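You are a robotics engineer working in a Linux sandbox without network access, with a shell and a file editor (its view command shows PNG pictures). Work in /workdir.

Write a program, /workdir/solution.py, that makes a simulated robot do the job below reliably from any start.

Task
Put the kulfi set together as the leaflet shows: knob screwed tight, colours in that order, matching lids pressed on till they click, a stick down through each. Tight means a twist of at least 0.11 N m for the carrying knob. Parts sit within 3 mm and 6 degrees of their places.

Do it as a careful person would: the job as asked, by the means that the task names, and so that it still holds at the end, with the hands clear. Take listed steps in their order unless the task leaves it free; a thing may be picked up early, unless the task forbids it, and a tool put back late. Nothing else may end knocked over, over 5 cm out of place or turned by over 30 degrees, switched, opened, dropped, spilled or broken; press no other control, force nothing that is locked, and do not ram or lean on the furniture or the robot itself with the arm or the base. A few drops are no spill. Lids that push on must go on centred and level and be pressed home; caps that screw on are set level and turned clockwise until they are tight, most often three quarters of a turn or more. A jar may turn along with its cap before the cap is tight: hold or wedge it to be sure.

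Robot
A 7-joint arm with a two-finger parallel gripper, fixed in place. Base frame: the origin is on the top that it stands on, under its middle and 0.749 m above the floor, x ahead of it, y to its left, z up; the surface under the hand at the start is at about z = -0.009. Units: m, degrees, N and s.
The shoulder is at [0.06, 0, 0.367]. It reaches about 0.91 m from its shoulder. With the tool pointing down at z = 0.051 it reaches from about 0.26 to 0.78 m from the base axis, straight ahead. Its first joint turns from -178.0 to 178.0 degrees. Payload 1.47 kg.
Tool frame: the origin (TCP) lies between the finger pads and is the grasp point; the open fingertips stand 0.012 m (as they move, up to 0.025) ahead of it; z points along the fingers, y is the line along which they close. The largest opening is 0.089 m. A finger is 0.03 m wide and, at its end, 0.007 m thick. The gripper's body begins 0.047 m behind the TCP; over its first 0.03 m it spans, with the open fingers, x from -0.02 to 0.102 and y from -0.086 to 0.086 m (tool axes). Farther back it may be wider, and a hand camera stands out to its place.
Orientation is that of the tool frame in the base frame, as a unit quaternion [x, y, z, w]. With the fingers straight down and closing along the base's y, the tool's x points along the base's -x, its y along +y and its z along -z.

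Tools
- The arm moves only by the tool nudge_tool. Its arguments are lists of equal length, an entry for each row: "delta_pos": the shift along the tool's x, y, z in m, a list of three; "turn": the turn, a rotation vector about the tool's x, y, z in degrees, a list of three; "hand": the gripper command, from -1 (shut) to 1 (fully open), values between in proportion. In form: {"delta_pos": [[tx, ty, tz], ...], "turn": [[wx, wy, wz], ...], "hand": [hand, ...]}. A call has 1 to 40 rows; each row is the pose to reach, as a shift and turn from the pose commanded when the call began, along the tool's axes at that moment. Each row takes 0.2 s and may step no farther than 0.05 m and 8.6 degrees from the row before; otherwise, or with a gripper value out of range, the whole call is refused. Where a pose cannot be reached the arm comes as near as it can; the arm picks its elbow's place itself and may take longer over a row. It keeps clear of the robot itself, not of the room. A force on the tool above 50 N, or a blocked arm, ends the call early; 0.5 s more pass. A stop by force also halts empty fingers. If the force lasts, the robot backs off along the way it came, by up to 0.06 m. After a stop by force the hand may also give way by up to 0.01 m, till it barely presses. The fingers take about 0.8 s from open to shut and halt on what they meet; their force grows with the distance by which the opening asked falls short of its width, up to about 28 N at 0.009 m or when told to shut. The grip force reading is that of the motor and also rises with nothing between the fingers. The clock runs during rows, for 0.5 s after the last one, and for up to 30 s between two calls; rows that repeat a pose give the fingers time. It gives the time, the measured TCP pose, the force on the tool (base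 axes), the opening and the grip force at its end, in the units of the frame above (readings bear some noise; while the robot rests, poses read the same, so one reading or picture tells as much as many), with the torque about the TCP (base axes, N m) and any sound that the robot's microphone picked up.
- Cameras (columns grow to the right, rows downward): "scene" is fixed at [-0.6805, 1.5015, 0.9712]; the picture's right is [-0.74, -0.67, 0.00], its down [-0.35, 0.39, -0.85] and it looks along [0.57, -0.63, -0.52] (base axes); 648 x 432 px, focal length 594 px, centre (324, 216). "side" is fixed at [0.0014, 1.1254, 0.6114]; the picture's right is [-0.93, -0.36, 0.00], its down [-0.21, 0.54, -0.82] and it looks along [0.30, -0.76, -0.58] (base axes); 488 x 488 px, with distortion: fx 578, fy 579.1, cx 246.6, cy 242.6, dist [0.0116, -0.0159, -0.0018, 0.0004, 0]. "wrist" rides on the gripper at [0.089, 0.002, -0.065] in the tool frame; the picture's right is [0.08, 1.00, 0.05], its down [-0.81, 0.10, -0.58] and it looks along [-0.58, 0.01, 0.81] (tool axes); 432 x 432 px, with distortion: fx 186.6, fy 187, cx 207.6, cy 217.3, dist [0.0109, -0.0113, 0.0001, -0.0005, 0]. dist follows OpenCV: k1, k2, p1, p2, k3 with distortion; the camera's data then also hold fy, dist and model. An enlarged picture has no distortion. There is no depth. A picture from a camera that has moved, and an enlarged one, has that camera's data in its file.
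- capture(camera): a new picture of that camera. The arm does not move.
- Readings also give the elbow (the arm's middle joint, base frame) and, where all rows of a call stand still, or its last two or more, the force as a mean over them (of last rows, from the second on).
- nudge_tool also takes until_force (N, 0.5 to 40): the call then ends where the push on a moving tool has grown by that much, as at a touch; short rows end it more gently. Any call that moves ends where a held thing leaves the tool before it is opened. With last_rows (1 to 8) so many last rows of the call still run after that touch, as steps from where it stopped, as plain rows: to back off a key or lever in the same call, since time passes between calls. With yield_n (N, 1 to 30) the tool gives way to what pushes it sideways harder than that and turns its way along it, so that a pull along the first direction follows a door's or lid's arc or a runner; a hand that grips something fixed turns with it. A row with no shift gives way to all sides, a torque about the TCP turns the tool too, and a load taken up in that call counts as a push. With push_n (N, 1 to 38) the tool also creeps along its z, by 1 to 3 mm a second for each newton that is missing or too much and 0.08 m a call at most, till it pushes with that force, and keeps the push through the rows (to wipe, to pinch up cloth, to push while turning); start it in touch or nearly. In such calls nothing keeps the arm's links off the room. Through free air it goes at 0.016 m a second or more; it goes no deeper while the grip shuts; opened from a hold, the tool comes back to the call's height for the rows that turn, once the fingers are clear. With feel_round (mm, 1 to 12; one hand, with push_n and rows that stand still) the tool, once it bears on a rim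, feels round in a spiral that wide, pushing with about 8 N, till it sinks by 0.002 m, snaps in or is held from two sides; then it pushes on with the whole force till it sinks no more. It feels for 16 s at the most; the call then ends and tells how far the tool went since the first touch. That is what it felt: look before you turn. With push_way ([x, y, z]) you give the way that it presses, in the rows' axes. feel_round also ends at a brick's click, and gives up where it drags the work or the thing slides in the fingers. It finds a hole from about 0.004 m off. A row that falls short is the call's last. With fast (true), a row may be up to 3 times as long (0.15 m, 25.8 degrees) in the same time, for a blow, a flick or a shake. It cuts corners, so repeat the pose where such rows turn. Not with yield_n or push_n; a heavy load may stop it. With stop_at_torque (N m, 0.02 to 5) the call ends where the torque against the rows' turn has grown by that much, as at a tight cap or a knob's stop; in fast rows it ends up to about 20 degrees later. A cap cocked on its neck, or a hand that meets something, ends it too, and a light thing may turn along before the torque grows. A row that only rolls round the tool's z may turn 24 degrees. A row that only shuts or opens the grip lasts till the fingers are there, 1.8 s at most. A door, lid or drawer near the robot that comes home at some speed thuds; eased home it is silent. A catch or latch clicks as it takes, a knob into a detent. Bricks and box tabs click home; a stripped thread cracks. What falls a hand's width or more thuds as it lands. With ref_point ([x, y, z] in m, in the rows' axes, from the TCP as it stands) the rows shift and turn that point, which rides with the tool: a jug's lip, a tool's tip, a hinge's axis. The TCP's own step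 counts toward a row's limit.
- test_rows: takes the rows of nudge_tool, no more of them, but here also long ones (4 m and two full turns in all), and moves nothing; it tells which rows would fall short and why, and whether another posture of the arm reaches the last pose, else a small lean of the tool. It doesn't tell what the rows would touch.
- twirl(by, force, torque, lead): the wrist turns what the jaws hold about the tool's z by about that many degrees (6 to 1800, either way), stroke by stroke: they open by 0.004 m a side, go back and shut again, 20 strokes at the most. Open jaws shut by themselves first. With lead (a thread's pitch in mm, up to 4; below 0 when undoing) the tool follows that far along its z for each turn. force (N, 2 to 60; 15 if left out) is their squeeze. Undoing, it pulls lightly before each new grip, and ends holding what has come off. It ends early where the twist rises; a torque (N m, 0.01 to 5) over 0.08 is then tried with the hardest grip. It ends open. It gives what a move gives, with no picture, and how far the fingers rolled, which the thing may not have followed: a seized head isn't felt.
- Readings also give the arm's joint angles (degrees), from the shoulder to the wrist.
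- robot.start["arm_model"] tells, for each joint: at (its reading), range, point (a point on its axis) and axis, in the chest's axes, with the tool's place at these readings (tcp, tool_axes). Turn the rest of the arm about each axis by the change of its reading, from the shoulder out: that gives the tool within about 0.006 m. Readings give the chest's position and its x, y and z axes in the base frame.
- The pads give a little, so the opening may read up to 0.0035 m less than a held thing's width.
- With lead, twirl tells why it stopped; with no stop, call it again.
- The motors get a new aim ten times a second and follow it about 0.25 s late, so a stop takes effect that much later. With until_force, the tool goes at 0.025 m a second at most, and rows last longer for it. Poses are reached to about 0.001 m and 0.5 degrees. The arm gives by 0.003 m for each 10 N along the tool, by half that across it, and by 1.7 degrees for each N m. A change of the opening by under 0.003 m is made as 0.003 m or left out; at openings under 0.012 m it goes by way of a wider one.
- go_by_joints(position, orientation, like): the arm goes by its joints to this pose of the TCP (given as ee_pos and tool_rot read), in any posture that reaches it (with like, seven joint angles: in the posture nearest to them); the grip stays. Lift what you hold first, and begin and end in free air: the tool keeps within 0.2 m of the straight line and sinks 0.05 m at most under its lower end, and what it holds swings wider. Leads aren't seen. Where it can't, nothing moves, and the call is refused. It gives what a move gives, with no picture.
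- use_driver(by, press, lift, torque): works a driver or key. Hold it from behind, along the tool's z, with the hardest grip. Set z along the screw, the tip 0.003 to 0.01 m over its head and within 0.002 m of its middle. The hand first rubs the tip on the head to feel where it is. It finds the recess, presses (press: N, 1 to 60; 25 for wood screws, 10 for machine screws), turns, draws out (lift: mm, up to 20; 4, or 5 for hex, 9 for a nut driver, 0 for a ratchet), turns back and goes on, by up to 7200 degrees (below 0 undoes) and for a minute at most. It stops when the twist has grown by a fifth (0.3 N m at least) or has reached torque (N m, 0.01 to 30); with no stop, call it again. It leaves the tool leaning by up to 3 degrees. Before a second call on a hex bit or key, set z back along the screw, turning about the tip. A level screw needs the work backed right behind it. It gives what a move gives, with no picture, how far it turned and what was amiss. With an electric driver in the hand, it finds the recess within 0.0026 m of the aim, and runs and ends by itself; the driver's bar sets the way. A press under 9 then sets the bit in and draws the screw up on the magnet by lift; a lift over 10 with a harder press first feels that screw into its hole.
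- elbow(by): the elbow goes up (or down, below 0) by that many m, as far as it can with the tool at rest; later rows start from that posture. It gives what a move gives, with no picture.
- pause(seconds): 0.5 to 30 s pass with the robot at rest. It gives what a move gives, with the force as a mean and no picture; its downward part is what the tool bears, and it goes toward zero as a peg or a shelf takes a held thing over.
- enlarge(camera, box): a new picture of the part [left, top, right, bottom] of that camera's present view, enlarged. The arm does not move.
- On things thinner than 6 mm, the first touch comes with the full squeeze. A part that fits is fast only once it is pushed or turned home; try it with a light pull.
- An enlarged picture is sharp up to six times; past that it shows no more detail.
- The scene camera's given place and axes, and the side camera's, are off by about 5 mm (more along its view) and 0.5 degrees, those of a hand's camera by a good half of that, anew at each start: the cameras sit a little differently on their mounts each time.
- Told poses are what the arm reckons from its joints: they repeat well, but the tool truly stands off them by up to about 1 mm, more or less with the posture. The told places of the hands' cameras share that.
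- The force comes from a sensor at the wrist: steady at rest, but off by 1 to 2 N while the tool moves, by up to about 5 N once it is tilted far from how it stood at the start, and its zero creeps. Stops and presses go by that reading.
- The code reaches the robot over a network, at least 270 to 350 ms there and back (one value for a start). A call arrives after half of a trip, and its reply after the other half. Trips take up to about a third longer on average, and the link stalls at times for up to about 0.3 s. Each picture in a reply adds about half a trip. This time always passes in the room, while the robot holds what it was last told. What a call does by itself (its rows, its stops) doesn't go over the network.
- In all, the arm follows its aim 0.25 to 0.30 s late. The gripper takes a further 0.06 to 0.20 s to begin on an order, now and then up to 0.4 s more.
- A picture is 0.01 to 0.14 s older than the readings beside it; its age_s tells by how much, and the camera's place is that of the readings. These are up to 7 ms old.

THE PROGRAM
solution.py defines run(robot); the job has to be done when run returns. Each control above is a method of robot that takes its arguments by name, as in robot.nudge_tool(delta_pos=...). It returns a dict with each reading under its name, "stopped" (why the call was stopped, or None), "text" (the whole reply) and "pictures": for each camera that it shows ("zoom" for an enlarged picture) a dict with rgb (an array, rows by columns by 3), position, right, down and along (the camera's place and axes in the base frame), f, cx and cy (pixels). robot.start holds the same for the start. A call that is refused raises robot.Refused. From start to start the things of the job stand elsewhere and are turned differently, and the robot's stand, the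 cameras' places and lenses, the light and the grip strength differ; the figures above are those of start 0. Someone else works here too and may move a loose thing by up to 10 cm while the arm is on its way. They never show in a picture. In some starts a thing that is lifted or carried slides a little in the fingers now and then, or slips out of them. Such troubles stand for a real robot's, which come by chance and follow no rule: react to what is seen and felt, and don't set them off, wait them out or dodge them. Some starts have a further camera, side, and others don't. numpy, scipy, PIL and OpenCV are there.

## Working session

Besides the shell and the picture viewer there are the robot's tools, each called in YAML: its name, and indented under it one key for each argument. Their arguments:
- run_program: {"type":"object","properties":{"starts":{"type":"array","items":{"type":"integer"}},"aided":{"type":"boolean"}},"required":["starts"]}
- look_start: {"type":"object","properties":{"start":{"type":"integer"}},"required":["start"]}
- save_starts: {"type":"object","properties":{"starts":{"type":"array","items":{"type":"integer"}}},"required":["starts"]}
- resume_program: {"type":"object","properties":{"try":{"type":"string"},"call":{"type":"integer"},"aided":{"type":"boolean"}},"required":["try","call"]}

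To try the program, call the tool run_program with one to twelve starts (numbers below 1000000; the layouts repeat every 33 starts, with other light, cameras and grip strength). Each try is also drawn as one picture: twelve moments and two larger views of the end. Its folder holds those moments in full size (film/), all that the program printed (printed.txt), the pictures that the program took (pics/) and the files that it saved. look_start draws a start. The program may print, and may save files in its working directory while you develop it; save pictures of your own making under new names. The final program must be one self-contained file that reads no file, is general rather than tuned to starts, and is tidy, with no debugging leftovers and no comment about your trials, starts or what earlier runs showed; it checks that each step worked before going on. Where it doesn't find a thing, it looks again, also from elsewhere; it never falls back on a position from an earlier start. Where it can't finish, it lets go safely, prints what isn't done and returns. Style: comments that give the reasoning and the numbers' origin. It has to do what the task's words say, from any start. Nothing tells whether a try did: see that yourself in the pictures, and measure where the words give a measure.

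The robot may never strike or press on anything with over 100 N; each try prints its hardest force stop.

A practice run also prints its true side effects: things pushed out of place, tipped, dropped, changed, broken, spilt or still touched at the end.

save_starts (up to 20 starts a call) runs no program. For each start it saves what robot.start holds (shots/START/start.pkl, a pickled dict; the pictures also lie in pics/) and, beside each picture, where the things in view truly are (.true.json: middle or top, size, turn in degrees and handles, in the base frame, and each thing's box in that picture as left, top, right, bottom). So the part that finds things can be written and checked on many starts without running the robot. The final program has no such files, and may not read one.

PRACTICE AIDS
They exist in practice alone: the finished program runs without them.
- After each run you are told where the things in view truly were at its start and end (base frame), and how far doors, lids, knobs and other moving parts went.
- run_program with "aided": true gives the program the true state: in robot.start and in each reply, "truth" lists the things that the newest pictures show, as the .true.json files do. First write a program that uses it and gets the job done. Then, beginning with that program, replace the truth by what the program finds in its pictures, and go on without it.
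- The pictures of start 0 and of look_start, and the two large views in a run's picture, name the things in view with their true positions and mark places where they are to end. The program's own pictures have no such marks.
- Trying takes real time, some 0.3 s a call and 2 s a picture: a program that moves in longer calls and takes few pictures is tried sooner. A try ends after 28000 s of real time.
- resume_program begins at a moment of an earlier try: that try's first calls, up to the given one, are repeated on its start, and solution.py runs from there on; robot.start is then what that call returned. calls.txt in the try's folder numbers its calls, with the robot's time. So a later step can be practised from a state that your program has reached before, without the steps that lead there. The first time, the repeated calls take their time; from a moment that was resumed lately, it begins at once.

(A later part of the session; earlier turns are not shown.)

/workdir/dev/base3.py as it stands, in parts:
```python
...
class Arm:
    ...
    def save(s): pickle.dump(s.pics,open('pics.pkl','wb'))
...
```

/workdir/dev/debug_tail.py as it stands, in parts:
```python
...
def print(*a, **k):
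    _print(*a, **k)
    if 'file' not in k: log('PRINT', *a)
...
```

View /workdir/runs/055_start3013/film.png

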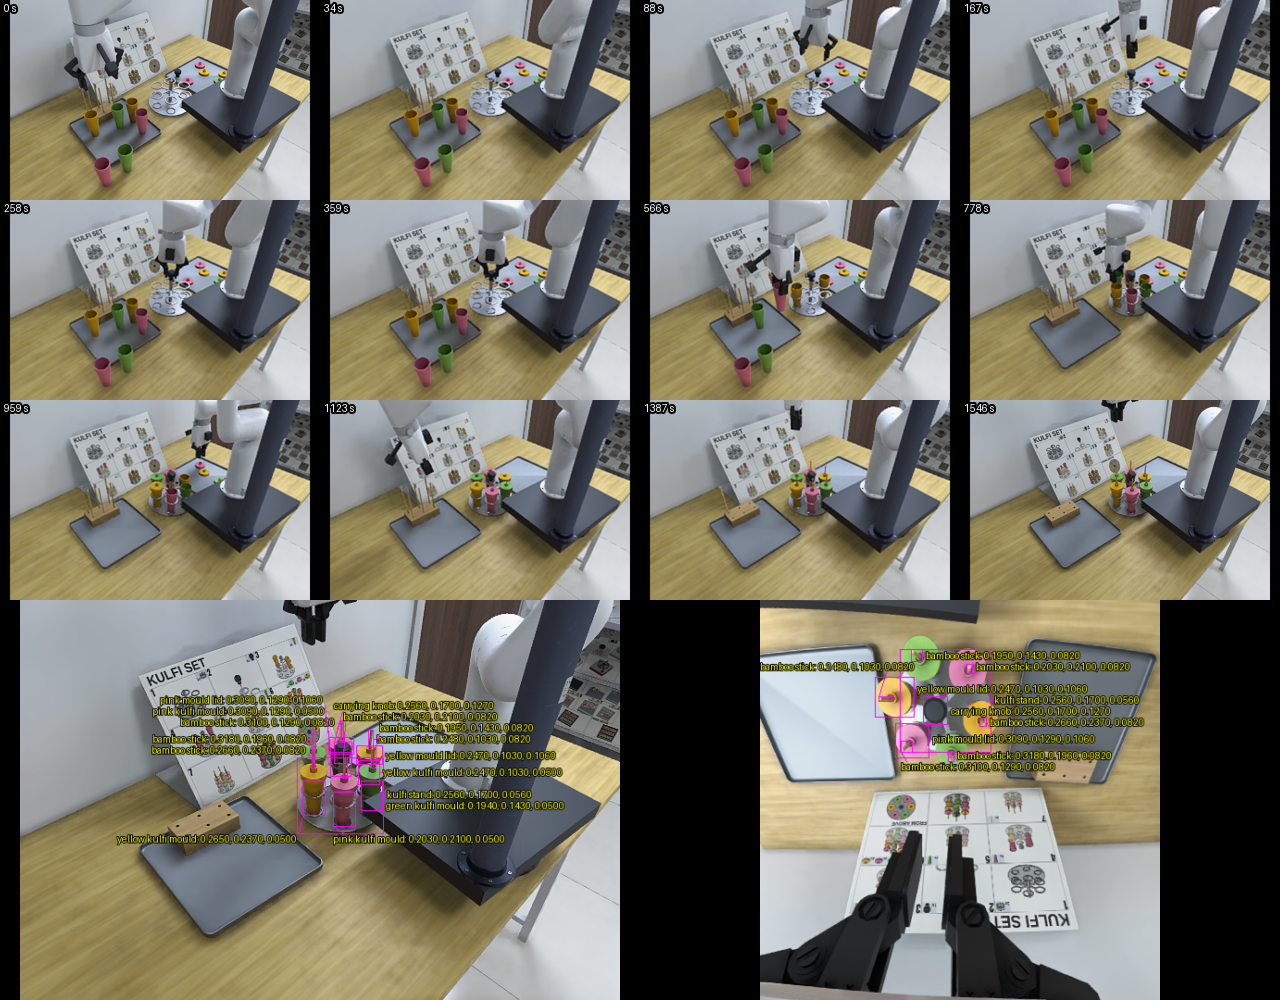

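```bash
cd /workdir && python - <<'E'
from PIL import Image, ImageDraw
import glob
ds=sorted(glob.glob('runs/055_*'))
W=432
sheet=Image.new('RGB',(W*4,W*3),'black')
for i,d in enumerate(ds):
    p=sorted(glob.glob(d+'/pics/*wrist*.png'))[-1]
    im=Image.open(p).convert('RGB').resize((W,W))
    ImageDraw.Draw(im).text((4,4),d[-4:]+' '+p.split('/')[-1],fill='red')
    sheet.paste(im,((i%4)*W,(i//4)*W))
    print(d, sorted(glob.glob(d+'/pics/*.png'))[-3:])
sheet.save('/tmp/ends_055.png')
E
tail -8 runs/055_start3013/calls.txt | cut -c1-160
```

```text
runs/055_start3003 ['runs/055_start3003/pics/801_zoom.png', 'runs/055_start3003/pics/804_zoom.png', 'runs/055_start3003/pics/813_zoom.png']
runs/055_start3004 ['runs/055_start3004/pics/721_zoom.png', 'runs/055_start3004/pics/724_zoom.png', 'runs/055_start3004/pics/732_zoom.png']
runs/055_start3005 ['runs/055_start3005/pics/719_zoom.png', 'runs/055_start3005/pics/722_zoom.png', 'runs/055_start3005/pics/730_zoom.png']
runs/055_start3006 ['runs/055_start3006/pics/739_zoom.png', 'runs/055_start3006/pics/742_zoom.png', 'runs/055_start3006/pics/751_zoom.png']
runs/055_start3007 ['runs/055_start3007/pics/866_zoom.png', 'runs/055_start3007/pics/869_zoom.png', 'runs/055_start3007/pics/877_zoom.png']
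runs/055_start3008 ['runs/055_start3008/pics/797_zoom.png', 'runs/055_start3008/pics/800_zoom.png', 'runs/055_start3008/pics/809_zoom.png']
runs/055_start3009 ['runs/055_start3009/pics/863_zoom.png', 'runs/055_start3009/pics/866_zoom.png', 'runs/055_start3009/pics/874_zoom.png']
runs/055_start3010 ['runs/055_start3010/pics/740_zoom.png', 'runs/055_start3010/pics/743_zoom.png', 'runs/055_start3010/pics/752_zoom.png']
runs/055_start3011 ['runs/055_start3011/pics/795_zoom.png', 'runs/055_start3011/pics/798_zoom.png', 'runs/055_start3011/pics/806_zoom.png']
runs/055_start3012 ['runs/055_start3012/pics/737_zoom.png', 'runs/055_start3012/pics/740_zoom.png', 'runs/055_start3012/pics/749_zoom.png']
runs/055_start3013 ['runs/055_start3013/pics/798_zoom.png', 'runs/055_start3013/pics/801_zoom.png', 'runs/055_start3013/pics/810_zoom.png']
743 1525.2 s nudge_tool
744 1530.2 s nudge_tool
745 1534.8 s nudge_tool
746 1537.8 s nudge_tool
747 1539.4 s nudge_tool
748 1543.8 s nudge_tool
749 1544.2 s enlarge
750 1545.7 s nudge_tool
```

View /tmp/ends_055.png

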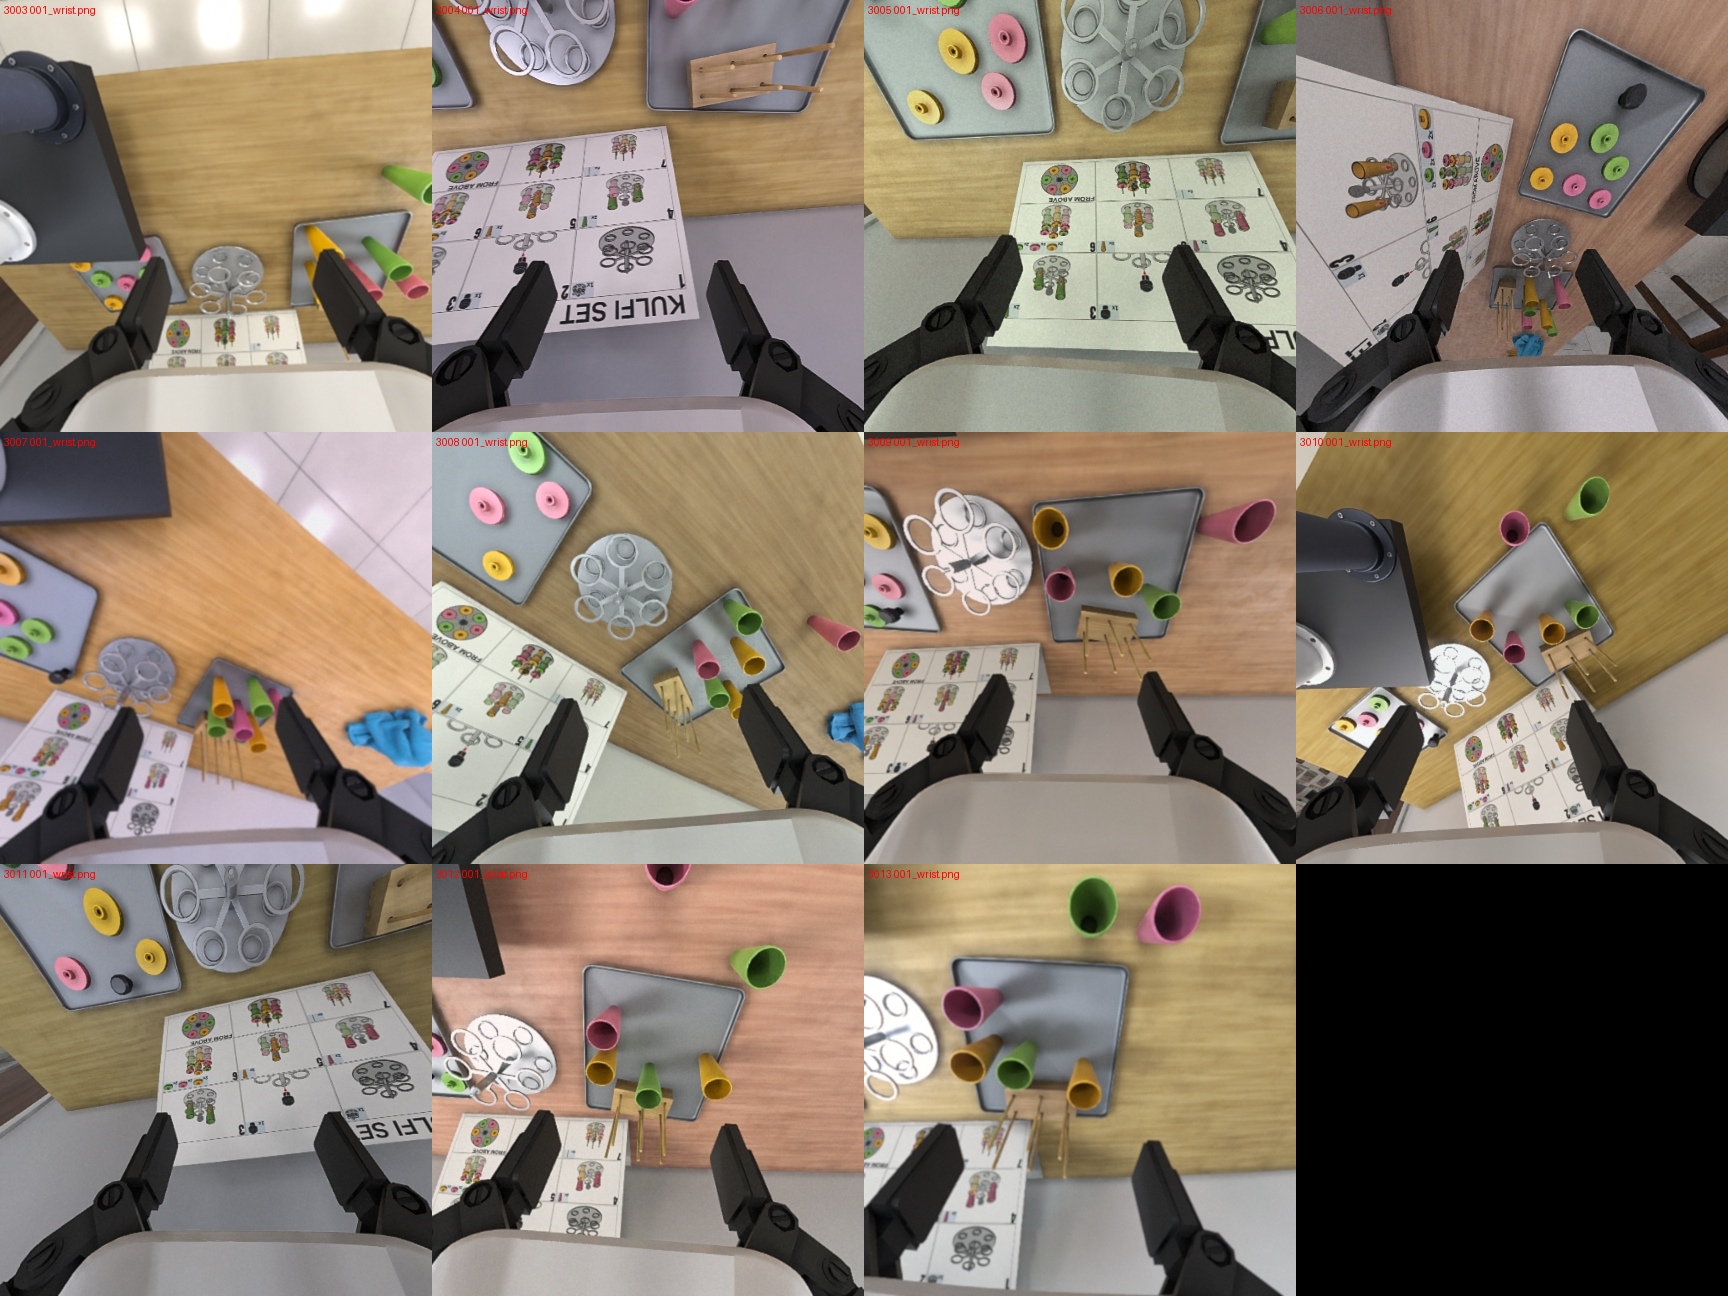

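```bash
cd /workdir && python - <<'E'
from PIL import Image, ImageDraw
import glob
ds=sorted(glob.glob('runs/055_*'))
W=432
sheet=Image.new('RGB',(W*4,W*3),'black')
for i,d in enumerate(ds):
    p=sorted(glob.glob(d+'/pics/*zoom*.png'))[-1]
    im=Image.open(p).convert('RGB'); im.thumbnail((W,W))
    ImageDraw.Draw(im).text((4,4),d[-4:]+' '+p.split('/')[-1],fill='red')
    sheet.paste(im,((i%4)*W,(i//4)*W))
sheet.save('/tmp/ends_055_zoom.png')
E
```

```text
(no output)
```

View /tmp/ends_055_zoom.png

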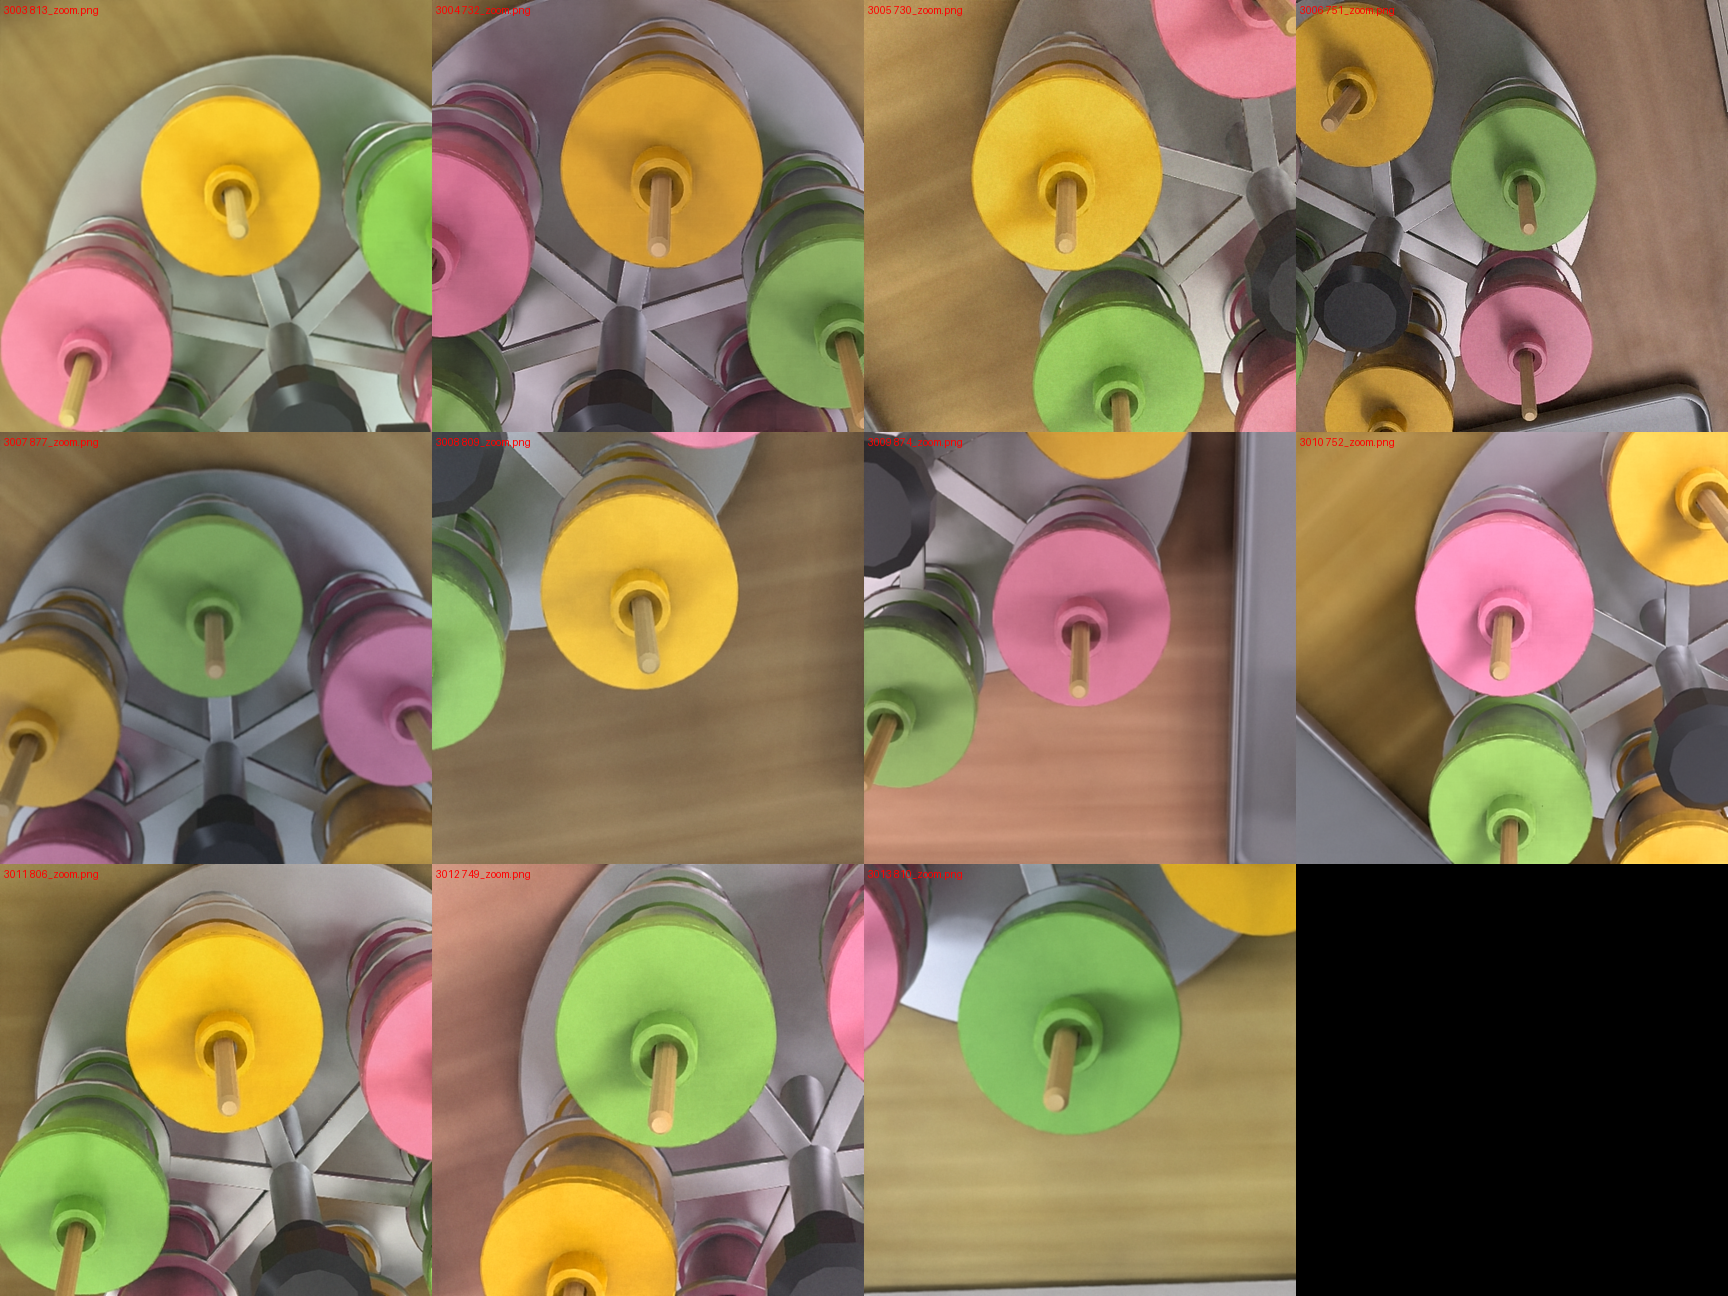

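run_program:
  starts: [3014,3015,3016,3017,3018,3019,3020,3021,3022,3023,3024]

```text
start 3014: the program ran to its end; ended at 1365 s after 686 calls; force stops 0; side effects: none; picture: runs/056_start3014/film.png
truly, at the start (base frame, m): kulfi stand middle [0.294, 0.292, 0.061], turned -96.0 degrees; yellow kulfi mould middle [0.267, 0.609, 0.052], turned 115.0 degrees; bamboo stick middle [0.408, 0.511, 0.082], turned -138.0 degrees; pink kulfi mould middle [0.205, 0.446, 0.052], turned -113.0 degrees; bamboo stick middle [0.373, 0.506, 0.082], turned -77.0 degrees; green kulfi mould middle [0.099, 0.653, 0.048], turned -111.0 degrees; bamboo stick middle [0.403, 0.554, 0.082], turned -83.0 degrees; yellow kulfi mould middle [0.299, 0.445, 0.052], turned 40.0 degrees; bamboo stick middle [0.369, 0.551, 0.082], turned -85.0 degrees; pink kulfi mould middle [0.027, 0.57, 0.048], turned 15.0 degrees; bamboo stick middle [0.397, 0.6, 0.082], turned -122.0 degrees; green kulfi mould middle [0.262, 0.529, 0.052], turned -103.0 degrees; bamboo stick middle [0.366, 0.599, 0.082], turned -139.0 degrees; carrying knob middle [0.277, 0.076, 0.02], turned 176.0 degrees; yellow mould lid middle [0.384, -0.068, 0.014], turned 54.0 degrees; pink mould lid middle [0.215, -0.035, 0.014], turned 6.0 degrees
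truly, at the end (base frame, m): kulfi stand middle [0.295, 0.292, 0.061], turned -95.0 degrees; yellow kulfi mould middle [0.3, 0.357, 0.056], turned -115.0 degrees; bamboo stick middle [0.289, 0.228, 0.086], turned -157.0 degrees; pink kulfi mould middle [0.241, 0.33, 0.056], turned -55.0 degrees; bamboo stick middle [0.236, 0.265, 0.086], turned -79.0 degrees; green kulfi mould middle [0.353, 0.319, 0.056], turned 161.0 degrees; bamboo stick middle [0.348, 0.255, 0.086], turned -104.0 degrees; yellow kulfi mould middle [0.289, 0.228, 0.056], turned 1.0 degrees; bamboo stick middle [0.242, 0.33, 0.086], turned 163.0 degrees; pink kulfi mould middle [0.347, 0.255, 0.056], turned -24.0 degrees; bamboo stick middle [0.353, 0.32, 0.086], turned -128.0 degrees; green kulfi mould middle [0.236, 0.265, 0.056], turned -101.0 degrees; bamboo stick middle [0.3, 0.358, 0.086], turned -118.0 degrees; carrying knob middle [0.295, 0.292, 0.13], turned 94.0 degrees; yellow mould lid middle [0.289, 0.228, 0.109], turned 116.0 degrees; pink mould lid middle [0.347, 0.255, 0.109], turned 50.0 degrees

start 3015: the program ran to its end; ended at 1384 s after 678 calls; force stops 0; side effects: none; picture: runs/056_start3015/film.png
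truly, at the start (base frame, m): kulfi stand middle [0.298, -0.367, 0.059], turned 135.0 degrees; green kulfi mould middle [0.741, -0.24, 0.046], turned 7.0 degrees; bamboo stick middle [0.599, -0.5, 0.08], turned -14.0 degrees; yellow kulfi mould middle [0.476, -0.378, 0.05], turned 168.0 degrees; bamboo stick middle [0.596, -0.529, 0.08], turned -6.0 degrees; pink kulfi mould middle [0.515, -0.294, 0.05], turned 112.0 degrees; bamboo stick middle [0.556, -0.491, 0.08], turned -6.0 degrees; green kulfi mould middle [0.643, -0.344, 0.05], turned 115.0 degrees; bamboo stick middle [0.552, -0.524, 0.08], turned -6.0 degrees; yellow kulfi mould middle [0.629, -0.433, 0.05], turned -108.0 degrees; bamboo stick middle [0.512, -0.486, 0.08], turned -6.0 degrees; pink kulfi mould middle [0.581, -0.385, 0.05], turned -162.0 degrees; bamboo stick middle [0.508, -0.519, 0.08], turned -6.0 degrees; carrying knob middle [-0.087, -0.27, 0.019], turned 138.0 degrees; green mould lid middle [-0.079, -0.175, 0.013], turned -39.0 degrees; yellow mould lid middle [-0.062, -0.343, 0.013], turned -163.0 degrees
truly, at the end (base frame, m): kulfi stand middle [0.298, -0.367, 0.059], turned 135.0 degrees; green kulfi mould middle [0.358, -0.351, 0.054], turned -171.0 degrees; bamboo stick middle [0.282, -0.428, 0.083], turned -3.0 degrees; yellow kulfi mould middle [0.315, -0.307, 0.054], turned -74.0 degrees; bamboo stick middle [0.341, -0.411, 0.083], turned 121.0 degrees; pink kulfi mould middle [0.253, -0.322, 0.054], turned 55.0 degrees; bamboo stick middle [0.237, -0.383, 0.083], turned -39.0 degrees; green kulfi mould middle [0.237, -0.383, 0.054], turned 37.0 degrees; bamboo stick middle [0.359, -0.351, 0.083], turned -36.0 degrees; yellow kulfi mould middle [0.282, -0.428,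 0.054], turned 6.0 degrees; bamboo stick middle [0.253, -0.322, 0.083], turned 78.0 degrees; pink kulfi mould middle [0.342, -0.411, 0.054], turned -92.0 degrees; bamboo stick middle [0.315, -0.307, 0.083], turned -9.0 degrees; carrying knob middle [0.298, -0.367, 0.126], turned -122.0 degrees; green mould lid middle [0.358, -0.351, 0.105], turned 16.0 degrees; yellow mould lid middle [0.315, -0.307, 0.105], turned -111.0 degrees

start 3016: the program ran to its end; ended at 1401 s after 751 calls; force stops 0; side effects: none; picture: runs/056_start3016/film.png
truly, at the start (base frame, m): kulfi stand middle [0.308, 0.062, 0.061], turned -84.0 degrees; yellow kulfi mould middle [0.165, 0.24, 0.051], turned 70.0 degrees; bamboo stick middle [0.363, 0.271, 0.083], turned -95.0 degrees; pink kulfi mould middle [0.285, 0.232, 0.051], turned -135.0 degrees; bamboo stick middle [0.326, 0.274, 0.083], turned -81.0 degrees; green kulfi mould middle [0.18, 0.382, 0.051], turned 150.0 degrees; bamboo stick middle [0.366, 0.316, 0.083], turned -113.0 degrees; yellow kulfi mould middle [0.255, 0.391, 0.051], turned -54.0 degrees; bamboo stick middle [0.325, 0.323, 0.083], turned -95.0 degrees; pink kulfi mould middle [0.106, 0.373, 0.047], turned 13.0 degrees; bamboo stick middle [0.371, 0.368, 0.083], turned -74.0 degrees; green kulfi mould middle [0.257, 0.33, 0.051], turned -72.0 degrees; bamboo stick middle [0.334, 0.37, 0.083], turned -95.0 degrees; carrying knob middle [0.315, -0.326, 0.018], turned 36.0 degrees; yellow mould lid middle [0.27, -0.156, 0.011], turned 72.0 degrees; pink mould lid middle [0.218, -0.235, 0.011], turned -175.0 degrees
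truly, at the end (base frame, m): kulfi stand middle [0.308, 0.062, 0.061], turned -84.0 degrees; yellow kulfi mould middle [0.314, -0.006, 0.056], turned -54.0 degrees; bamboo stick middle [0.245, 0.09, 0.088], turned -106.0 degrees; pink kulfi mould middle [0.245, 0.09, 0.056], turned 142.0 degrees; bamboo stick middle [0.251, 0.021, 0.088], turned 47.0 degrees; green kulfi mould middle [0.363, 0.101, 0.056], turned 128.0 degrees; bamboo stick middle [0.302, 0.13, 0.088], turned 98.0 degrees; yellow kulfi mould middle [0.301, 0.13, 0.056], turned -104.0 degrees; bamboo stick middle [0.315, -0.006, 0.088], turned 73.0 degrees; pink kulfi mould middle [0.371, 0.034, 0.056], turned 3.0 degrees; bamboo stick middle [0.363, 0.101, 0.088], turned -114.0 degrees; green kulfi mould middle [0.252, 0.022, 0.056], turned -111.0 degrees; bamboo stick middle [0.372, 0.034, 0.088], turned -91.0 degrees; carrying knob middle [0.308, 0.062, 0.134], turned -39.0 degrees; yellow mould lid middle [0.301, 0.13, 0.112], turned 136.0 degrees; pink mould lid middle [0.371, 0.034, 0.112], turned -66.0 degrees
Setback with a knob: the black knob is not where it should be.

start 3017: the program ran to its end; ended at 1678 s after 828 calls; force stops 0; side effects: none; picture: runs/056_start3017/film.png
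truly, at the start (base frame, m): kulfi stand middle [0.331, 0.062, 0.06], turned -107.0 degrees; green kulfi mould middle [0.296, 0.337, 0.049], turned 18.0 degrees; bamboo stick middle [0.422, 0.264, 0.082], turned -126.0 degrees; pink kulfi mould middle [0.297, 0.411, 0.049], turned 82.0 degrees; bamboo stick middle [0.384, 0.258, 0.082], turned -81.0 degrees; yellow kulfi mould middle [0.186, 0.375, 0.049], turned 133.0 degrees; bamboo stick middle [0.418, 0.311, 0.082], turned -54.0 degrees; green kulfi mould middle [0.315, 0.21, 0.049], turned 75.0 degrees; bamboo stick middle [0.376, 0.306, 0.082], turned -81.0 degrees; pink kulfi mould middle [0.081, 0.32, 0.046], turned 42.0 degrees; bamboo stick middle [0.407, 0.358, 0.082], turned -77.0 degrees; yellow kulfi mould middle [0.205, 0.227, 0.049], turned -74.0 degrees; bamboo stick middle [0.371, 0.356, 0.082], turned -81.0 degrees; carrying knob middle [0.202, -0.303, 0.016], turned -111.0 degrees; green mould lid middle [0.339, -0.202, 0.009], turned 111.0 degrees; pink mould lid middle [0.308, -0.261, 0.009], turned -118.0 degrees
truly, at the end (base frame, m): kulfi stand middle [0.331, 0.062, 0.06], turned -107.0 degrees; green kulfi mould middle [0.351, 0.128, 0.054], turned -132.0 degrees; bamboo stick middle [0.284, 0.113, 0.087], turned 174.0 degrees; pink kulfi mould middle [0.379, 0.013, 0.054], turned 42.0 degrees; bamboo stick middle [0.311, -0.004, 0.087], turned -120.0 degrees; yellow kulfi mould middle [0.399, 0.079, 0.054], turned 83.0 degrees; bamboo stick middle [0.352, 0.128, 0.087], turned -83.0 degrees; green kulfi mould middle [0.311, -0.003, 0.054], turned 38.0 degrees; bamboo stick middle [0.265, 0.046, 0.087], turned -94.0 degrees; pink kulfi mould middle [0.284, 0.113, 0.054], turned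 -97.0 degrees; bamboo stick middle [0.399, 0.079, 0.087], turned -137.0 degrees; yellow kulfi mould middle [0.264, 0.046, 0.054], turned -125.0 degrees; bamboo stick middle [0.379, 0.013, 0.087], turned -142.0 degrees; carrying knob middle [0.331, 0.062, 0.133], turned -171.0 degrees; green mould lid middle [0.311, -0.003, 0.111], turned 112.0 degrees; pink mould lid middle [0.379, 0.013, 0.111], turned -79.0 degrees
Setback with a knob: the black knob is not where it should be.
Setback with a lid: no pink lid is in sight.

start 3018: the program ran to its end; ended at 1661 s after 846 calls; force stops 0; side effects: none; picture: runs/056_start3018/film.png
truly, at the start (base frame, m): kulfi stand middle [0.281, 0.042, 0.054], turned -118.0 degrees; green kulfi mould middle [0.399, 0.351, 0.045], turned 127.0 degrees; bamboo stick middle [0.44, 0.222, 0.075], turned -117.0 degrees; pink kulfi mould middle [0.276, 0.331, 0.045], turned 0.0 degrees; bamboo stick middle [0.409, 0.238, 0.075], turned -117.0 degrees; yellow kulfi mould middle [0.354, 0.277, 0.045], turned -39.0 degrees; bamboo stick middle [0.461, 0.264, 0.075], turned -117.0 degrees; green kulfi mould middle [0.362, 0.191, 0.045], turned -6.0 degrees; bamboo stick middle [0.432, 0.275, 0.075], turned -157.0 degrees; pink kulfi mould middle [0.237, 0.431, 0.041], turned -3.0 degrees; bamboo stick middle [0.482, 0.305, 0.075], turned -124.0 degrees; yellow kulfi mould middle [0.272, 0.226, 0.045], turned -146.0 degrees; bamboo stick middle [0.456, 0.321, 0.075], turned -63.0 degrees; carrying knob middle [0.305, -0.329, 0.013], turned -159.0 degrees; green mould lid middle [0.162, -0.163, 0.007], turned 154.0 degrees; pink mould lid middle [0.211, -0.277, 0.007], turned -99.0 degrees
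truly, at the end (base frame, m): kulfi stand middle [0.281, 0.042, 0.054], turned -119.0 degrees; green kulfi mould middle [0.313, 0.099, 0.049], turned 6.0 degrees; bamboo stick middle [0.25, -0.015, 0.08], turned -135.0 degrees; pink kulfi mould middle [0.248, 0.097, 0.049], turned 97.0 degrees; bamboo stick middle [0.215, 0.04, 0.08], turned -131.0 degrees; yellow kulfi mould middle [0.347, 0.043, 0.049], turned 157.0 degrees; bamboo stick middle [0.316, -0.015, 0.08], turned -106.0 degrees; green kulfi mould middle [0.25, -0.015, 0.049], turned -47.0 degrees; bamboo stick middle [0.248, 0.096, 0.08], turned 54.0 degrees; pink kulfi mould middle [0.316, -0.014, 0.049], turned -141.0 degrees; bamboo stick middle [0.347, 0.043, 0.08], turned -165.0 degrees; yellow kulfi mould middle [0.216, 0.04, 0.049], turned -15.0 degrees; bamboo stick middle [0.313, 0.099, 0.08], turned -83.0 degrees; carrying knob middle [0.281, 0.042, 0.124], turned -178.0 degrees; green mould lid middle [0.313, 0.099, 0.103], turned -137.0 degrees; pink mould lid middle [0.248, 0.097, 0.103], turned -9.0 degrees
Setback with a mould: the pink ring is not where it should be.

start 3019: the program ran to its end; ended at 1410 s after 735 calls; force stops 0; side effects: none; picture: runs/056_start3019/film.png
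truly, at the start (base frame, m): kulfi stand middle [0.281, 0.184, 0.063], turned -85.0 degrees; yellow kulfi mould middle [0.191, 0.378, 0.054], turned -141.0 degrees; bamboo stick middle [0.354, 0.429, 0.085], turned -118.0 degrees; green kulfi mould middle [0.136, 0.536, 0.054], turned -126.0 degrees; bamboo stick middle [0.321, 0.425, 0.085], turned -92.0 degrees; pink kulfi mould middle [0.236, 0.476, 0.054], turned 111.0 degrees; bamboo stick middle [0.35, 0.474, 0.085], turned -44.0 degrees; yellow kulfi mould middle [0.229, 0.553, 0.054], turned 29.0 degrees; bamboo stick middle [0.318, 0.474, 0.085], turned -74.0 degrees; green kulfi mould middle [0.18, 0.437, 0.054], turned -53.0 degrees; bamboo stick middle [0.347, 0.521, 0.085], turned -47.0 degrees; pink kulfi mould middle [0.275, 0.386, 0.054], turned -59.0 degrees; bamboo stick middle [0.31, 0.519, 0.085], turned -86.0 degrees; carrying knob middle [0.356, 0.019, 0.022], turned 128.0 degrees; yellow mould lid middle [0.179, -0.015, 0.015], turned 153.0 degrees; green mould lid middle [0.261, -0.12, 0.015], turned -177.0 degrees
truly, at the end (base frame, m): kulfi stand middle [0.281, 0.183, 0.063], turned -85.0 degrees; yellow kulfi mould middle [0.287, 0.117, 0.058], turned 7.0 degrees; bamboo stick middle [0.288, 0.116, 0.09], turned -154.0 degrees; green kulfi mould middle [0.342, 0.155, 0.058], turned -157.0 degrees; bamboo stick middle [0.226, 0.146, 0.09], turned 99.0 degrees; pink kulfi mould middle [0.337, 0.222, 0.058], turned -56.0 degrees; bamboo stick middle [0.342, 0.155, 0.09], turned -77.0 degrees; yellow kulfi mould middle [0.276, 0.25, 0.058], turned 10.0 degrees; bamboo stick middle [0.22, 0.213, 0.09], turned 157.0 degrees; green kulfi mould middle [0.22, 0.212, 0.058], turned 105.0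 degrees; bamboo stick middle [0.336, 0.222, 0.09], turned -68.0 degrees; pink kulfi mould middle [0.226, 0.145, 0.058], turned 129.0 degrees; bamboo stick middle [0.275, 0.25, 0.09], turned -112.0 degrees; carrying knob middle [0.281, 0.183, 0.135], turned 179.0 degrees; yellow mould lid middle [0.276, 0.25, 0.113], turned -154.0 degrees; green mould lid middle [0.22, 0.212, 0.113], turned -55.0 degrees
Setback with a lid: the green lid is not where it should be.

start 3020: the program ran to its end; ended at 1427 s after 712 calls; force stops 0; side effects: none; picture: runs/056_start3020/film.png
truly, at the start (base frame, m): kulfi stand middle [0.318, 0.249, 0.056], turned -67.0 degrees; pink kulfi mould middle [0.251, 0.438, 0.048], turned 117.0 degrees; bamboo stick middle [0.381, 0.484, 0.075], turned -86.0 degrees; yellow kulfi mould middle [0.195, 0.417, 0.048], turned 65.0 degrees; bamboo stick middle [0.349, 0.485, 0.075], turned -86.0 degrees; green kulfi mould middle [0.006, 0.493, 0.043], turned -125.0 degrees; bamboo stick middle [0.373, 0.525, 0.075], turned -58.0 degrees; pink kulfi mould middle [0.156, 0.52, 0.048], turned 90.0 degrees; bamboo stick middle [0.346, 0.527, 0.075], turned -86.0 degrees; yellow kulfi mould middle [0.271, 0.583, 0.048], turned -59.0 degrees; bamboo stick middle [0.372, 0.567, 0.075], turned -71.0 degrees; green kulfi mould middle [0.243, 0.494, 0.048], turned -26.0 degrees; bamboo stick middle [0.343, 0.565, 0.075], turned -86.0 degrees; carrying knob middle [0.246, 0.086, 0.019], turned 78.0 degrees; pink mould lid middle [0.26, -0.014, 0.013], turned 111.0 degrees; yellow mould lid middle [0.411, -0.056, 0.013], turned 23.0 degrees
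truly, at the end (base frame, m): kulfi stand middle [0.318, 0.249, 0.056], turned -67.0 degrees; pink kulfi mould middle [0.342, 0.193, 0.051], turned 26.0 degrees; bamboo stick middle [0.259, 0.256, 0.079], turned -95.0 degrees; yellow kulfi mould middle [0.259, 0.256, 0.051], turned 95.0 degrees; bamboo stick middle [0.283, 0.202, 0.079], turned -106.0 degrees; green kulfi mould middle [0.282, 0.202, 0.051], turned -156.0 degrees; bamboo stick middle [0.295, 0.303, 0.079], turned -66.0 degrees; pink kulfi mould middle [0.295, 0.303, 0.051], turned 41.0 degrees; bamboo stick middle [0.342, 0.193, 0.079], turned -116.0 degrees; yellow kulfi mould middle [0.378, 0.241, 0.051], turned -81.0 degrees; bamboo stick middle [0.355, 0.296, 0.079], turned -81.0 degrees; green kulfi mould middle [0.355, 0.296, 0.051], turned -57.0 degrees; bamboo stick middle [0.378, 0.241, 0.079], turned -104.0 degrees; carrying knob middle [0.318, 0.249, 0.119], turned 38.0 degrees; pink mould lid middle [0.295, 0.303, 0.1], turned 151.0 degrees; yellow mould lid middle [0.259, 0.256, 0.1], turned 74.0 degrees

start 3021: the program ran to its end; ended at 1436 s after 725 calls; force stops 0; side effects: none; picture: runs/056_start3021/film.png
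truly, at the start (base frame, m): kulfi stand middle [0.247, 0.345, 0.053], turned -55.0 degrees; green kulfi mould middle [0.084, 0.686, 0.04], turned -64.0 degrees; bamboo stick middle [0.347, 0.618, 0.073], turned -70.0 degrees; pink kulfi mould middle [0.253, 0.716, 0.044], turned -68.0 degrees; bamboo stick middle [0.315, 0.614, 0.073], turned -96.0 degrees; yellow kulfi mould middle [0.227, 0.639, 0.044], turned -151.0 degrees; bamboo stick middle [0.339, 0.662, 0.073], turned -85.0 degrees; green kulfi mould middle [0.149, 0.559, 0.044], turned -171.0 degrees; bamboo stick middle [0.306, 0.659, 0.073], turned -85.0 degrees; pink kulfi mould middle [-0.041, 0.709, 0.04], turned -175.0 degrees; bamboo stick middle [0.34, 0.704, 0.073], turned -53.0 degrees; yellow kulfi mould middle [0.258, 0.545, 0.044], turned 68.0 degrees; bamboo stick middle [0.305, 0.703, 0.073], turned -128.0 degrees; carrying knob middle [0.374, 0.084, 0.014], turned 138.0 degrees; green mould lid middle [0.373, 0.02, 0.008], turned 38.0 degrees; pink mould lid middle [0.347, 0.166, 0.008], turned 70.0 degrees
truly, at the end (base frame, m): kulfi stand middle [0.246, 0.345, 0.053], turned -55.0 degrees; green kulfi mould middle [0.211, 0.396, 0.048], turned 179.0 degrees; bamboo stick middle [0.186, 0.34, 0.077], turned -7.0 degrees; pink kulfi mould middle [0.308, 0.351, 0.048], turned 112.0 degrees; bamboo stick middle [0.221, 0.289, 0.077], turned -108.0 degrees; yellow kulfi mould middle [0.272, 0.401, 0.048], turned -110.0 degrees; bamboo stick middle [0.211, 0.396, 0.077], turned -106.0 degrees; green kulfi mould middle [0.281, 0.296, 0.048], turned 159.0 degrees; bamboo stick middle [0.281, 0.295, 0.077], turned 87.0 degrees; pink kulfi mould middle [0.186, 0.34, 0.048], turned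 125.0 degrees; bamboo stick middle [0.272, 0.402, 0.077], turned -34.0 degrees; yellow kulfi mould middle [0.22, 0.289, 0.048], turned 110.0 degrees; bamboo stick middle [0.307, 0.352, 0.077], turned -171.0 degrees; carrying knob middle [0.246, 0.345, 0.118], turned -159.0 degrees; green mould lid middle [0.281, 0.296, 0.099], turned 57.0 degrees; pink mould lid middle [0.186, 0.34, 0.099], turned 130.0 degrees
Setback with a lid: the green lid is not where it should be.

start 3022: the program ran to its end; ended at 1525 s after 736 calls; force stops 0; side effects: none; picture: runs/056_start3022/film.png
truly, at the start (base frame, m): kulfi stand middle [0.285, 0.168, 0.059], turned -100.0 degrees; green kulfi mould middle [0.267, 0.429, 0.051], turned -90.0 degrees; bamboo stick middle [0.404, 0.382, 0.08], turned -38.0 degrees; yellow kulfi mould middle [0.183, 0.368, 0.051], turned -8.0 degrees; bamboo stick middle [0.373, 0.372, 0.08], turned -40.0 degrees; pink kulfi mould middle [0.271, 0.339, 0.051], turned 12.0 degrees; bamboo stick middle [0.39, 0.424, 0.08], turned -74.0 degrees; green kulfi mould middle [0.299, 0.519, 0.051], turned 21.0 degrees; bamboo stick middle [0.363, 0.415, 0.08], turned -59.0 degrees; yellow kulfi mould middle [0.188, 0.528, 0.051], turned -152.0 degrees; bamboo stick middle [0.382, 0.466, 0.08], turned -63.0 degrees; pink kulfi mould middle [0.047, 0.424, 0.047], turned -67.0 degrees; bamboo stick middle [0.348, 0.456, 0.08], turned -37.0 degrees; carrying knob middle [0.15, -0.098, 0.021], turned -121.0 degrees; green mould lid middle [0.264, -0.103, 0.015], turned -52.0 degrees; yellow mould lid middle [0.177, -0.022, 0.015], turned -10.0 degrees
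truly, at the end (base frame, m): kulfi stand middle [0.285, 0.168, 0.059], turned -100.0 degrees; green kulfi mould middle [0.274, 0.107, 0.054], turned -14.0 degrees; bamboo stick middle [0.238, 0.208, 0.083], turned -37.0 degrees; yellow kulfi mould middle [0.238, 0.207, 0.054], turned 20.0 degrees; bamboo stick middle [0.228, 0.147, 0.083], turned -31.0 degrees; pink kulfi mould middle [0.228, 0.147, 0.054], turned -39.0 degrees; bamboo stick middle [0.332, 0.129, 0.083], turned 17.0 degrees; green kulfi mould middle [0.296, 0.228, 0.054], turned -40.0 degrees; bamboo stick middle [0.274, 0.106, 0.083], turned 134.0 degrees; yellow kulfi mould middle [0.332, 0.129, 0.054], turned 128.0 degrees; bamboo stick middle [0.343, 0.189, 0.083], turned -93.0 degrees; pink kulfi mould middle [0.343, 0.189, 0.054], turned -116.0 degrees; bamboo stick middle [0.295, 0.228, 0.083], turned -61.0 degrees; carrying knob middle [0.285, 0.168, 0.125], turned -15.0 degrees; green mould lid middle [0.296, 0.228, 0.105], turned 16.0 degrees; yellow mould lid middle [0.332, 0.129, 0.105], turned -84.0 degrees
Setback with a knob: no black knob is in sight.

start 3023: the program ran to its end; ended at 1513 s after 737 calls; force stops 0; side effects: none; picture: runs/056_start3023/film.png
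truly, at the start (base frame, m): kulfi stand middle [0.248, 0.107, 0.064], turned -84.0 degrees; pink kulfi mould middle [0.252, 0.265, 0.053], turned 133.0 degrees; bamboo stick middle [0.334, 0.34, 0.086], turned -61.0 degrees; green kulfi mould middle [0.133, 0.259, 0.053], turned -47.0 degrees; bamboo stick middle [0.296, 0.333, 0.086], turned -77.0 degrees; yellow kulfi mould middle [0.187, 0.35, 0.053], turned -52.0 degrees; bamboo stick middle [0.321, 0.39, 0.086], turned -77.0 degrees; pink kulfi mould middle [0.019, 0.363, 0.05], turned -49.0 degrees; bamboo stick middle [0.29, 0.379, 0.086], turned -89.0 degrees; green kulfi mould middle [0.181, 0.444, 0.053], turned -112.0 degrees; bamboo stick middle [0.314, 0.437, 0.086], turned -40.0 degrees; yellow kulfi mould middle [0.095, 0.414, 0.053], turned 128.0 degrees; bamboo stick middle [0.278, 0.428, 0.086], turned -78.0 degrees; carrying knob middle [0.28, -0.069, 0.02], turned -48.0 degrees; pink mould lid middle [0.38, -0.15, 0.013], turned 150.0 degrees; green mould lid middle [0.209, -0.116, 0.013], turned 1.0 degrees
truly, at the end (base frame, m): kulfi stand middle [0.248, 0.107, 0.064], turned -84.0 degrees; pink kulfi mould middle [0.255, 0.038, 0.058], turned 84.0 degrees; bamboo stick middle [0.185, 0.136, 0.091], turned -83.0 degrees; green kulfi mould middle [0.184, 0.136, 0.058], turned -152.0 degrees; bamboo stick middle [0.192, 0.066, 0.091], turned -96.0 degrees; yellow kulfi mould middle [0.192, 0.066, 0.058], turned -64.0 degrees; bamboo stick middle [0.242, 0.176, 0.091], turned -104.0 degrees; pink kulfi mould middle [0.241, 0.176, 0.058], turned -117.0 degrees; bamboo stick middle [0.256, 0.038, 0.091], turned 51.0 degrees; green kulfi mould middle [0.311, 0.079, 0.058], turned 104.0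 degrees; bamboo stick middle [0.304, 0.148, 0.091], turned -80.0 degrees; yellow kulfi mould middle [0.303, 0.147, 0.058], turned -62.0 degrees; bamboo stick middle [0.311, 0.078, 0.091], turned -88.0 degrees; carrying knob middle [0.248, 0.107, 0.137], turned 59.0 degrees; pink mould lid middle [0.255, 0.038, 0.115], turned 158.0 degrees; green mould lid middle [0.311, 0.079, 0.115], turned 25.0 degrees

start 3024: the program ran to its end; ended at 1417 s after 737 calls; force stops 0; side effects: none; picture: runs/056_start3024/film.png
truly, at the start (base frame, m): kulfi stand middle [0.389, -0.135, 0.057], turned -164.0 degrees; pink kulfi mould middle [0.597, 0.077, 0.047], turned 178.0 degrees; bamboo stick middle [0.682, -0.049, 0.078], turned 27.0 degrees; yellow kulfi mould middle [0.598, 0.006, 0.047], turned 81.0 degrees; bamboo stick middle [0.703, -0.083, 0.078], turned 74.0 degrees; green kulfi mould middle [0.476, 0.047, 0.047], turned 30.0 degrees; bamboo stick middle [0.639, -0.07, 0.078], turned 41.0 degrees; pink kulfi mould middle [0.512, 0.2, 0.043], turned 117.0 degrees; bamboo stick middle [0.66, -0.104, 0.078], turned 70.0 degrees; yellow kulfi mould middle [0.656, 0.042, 0.047], turned 160.0 degrees; bamboo stick middle [0.597, -0.092, 0.078], turned 33.0 degrees; green kulfi mould middle [0.538, -0.03, 0.047], turned -104.0 degrees; bamboo stick middle [0.614, -0.124, 0.078], turned 27.0 degrees; carrying knob middle [0.265, -0.269, 0.014], turned -89.0 degrees; pink mould lid middle [0.266, -0.345, 0.007], turned 45.0 degrees; yellow mould lid middle [0.146, -0.275, 0.007], turned -3.0 degrees
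truly, at the end (base frame, m): kulfi stand middle [0.389, -0.135, 0.057], turned -164.0 degrees; pink kulfi mould middle [0.454, -0.116, 0.051], turned -123.0 degrees; bamboo stick middle [0.454, -0.116, 0.083], turned 5.0 degrees; yellow kulfi mould middle [0.406, -0.069, 0.051], turned 130.0 degrees; bamboo stick middle [0.437, -0.181, 0.083], turned 63.0 degrees; green kulfi mould middle [0.341, -0.087, 0.051], turned -171.0 degrees; bamboo stick middle [0.406, -0.069, 0.083], turned 41.0 degrees; pink kulfi mould middle [0.324, -0.153, 0.051], turned -2.0 degrees; bamboo stick middle [0.373, -0.2, 0.083], turned 35.0 degrees; yellow kulfi mould middle [0.372, -0.2, 0.051], turned 152.0 degrees; bamboo stick middle [0.341, -0.087, 0.083], turned 37.0 degrees; green kulfi mould middle [0.437, -0.182, 0.051], turned -43.0 degrees; bamboo stick middle [0.325, -0.153, 0.083], turned 18.0 degrees; carrying knob middle [0.389, -0.135, 0.128], turned 96.0 degrees; pink mould lid middle [0.454, -0.116, 0.107], turned 63.0 degrees; yellow mould lid middle [0.372, -0.2, 0.107], turned -119.0 degrees
Setback with a stick: no stick is in sight.
```

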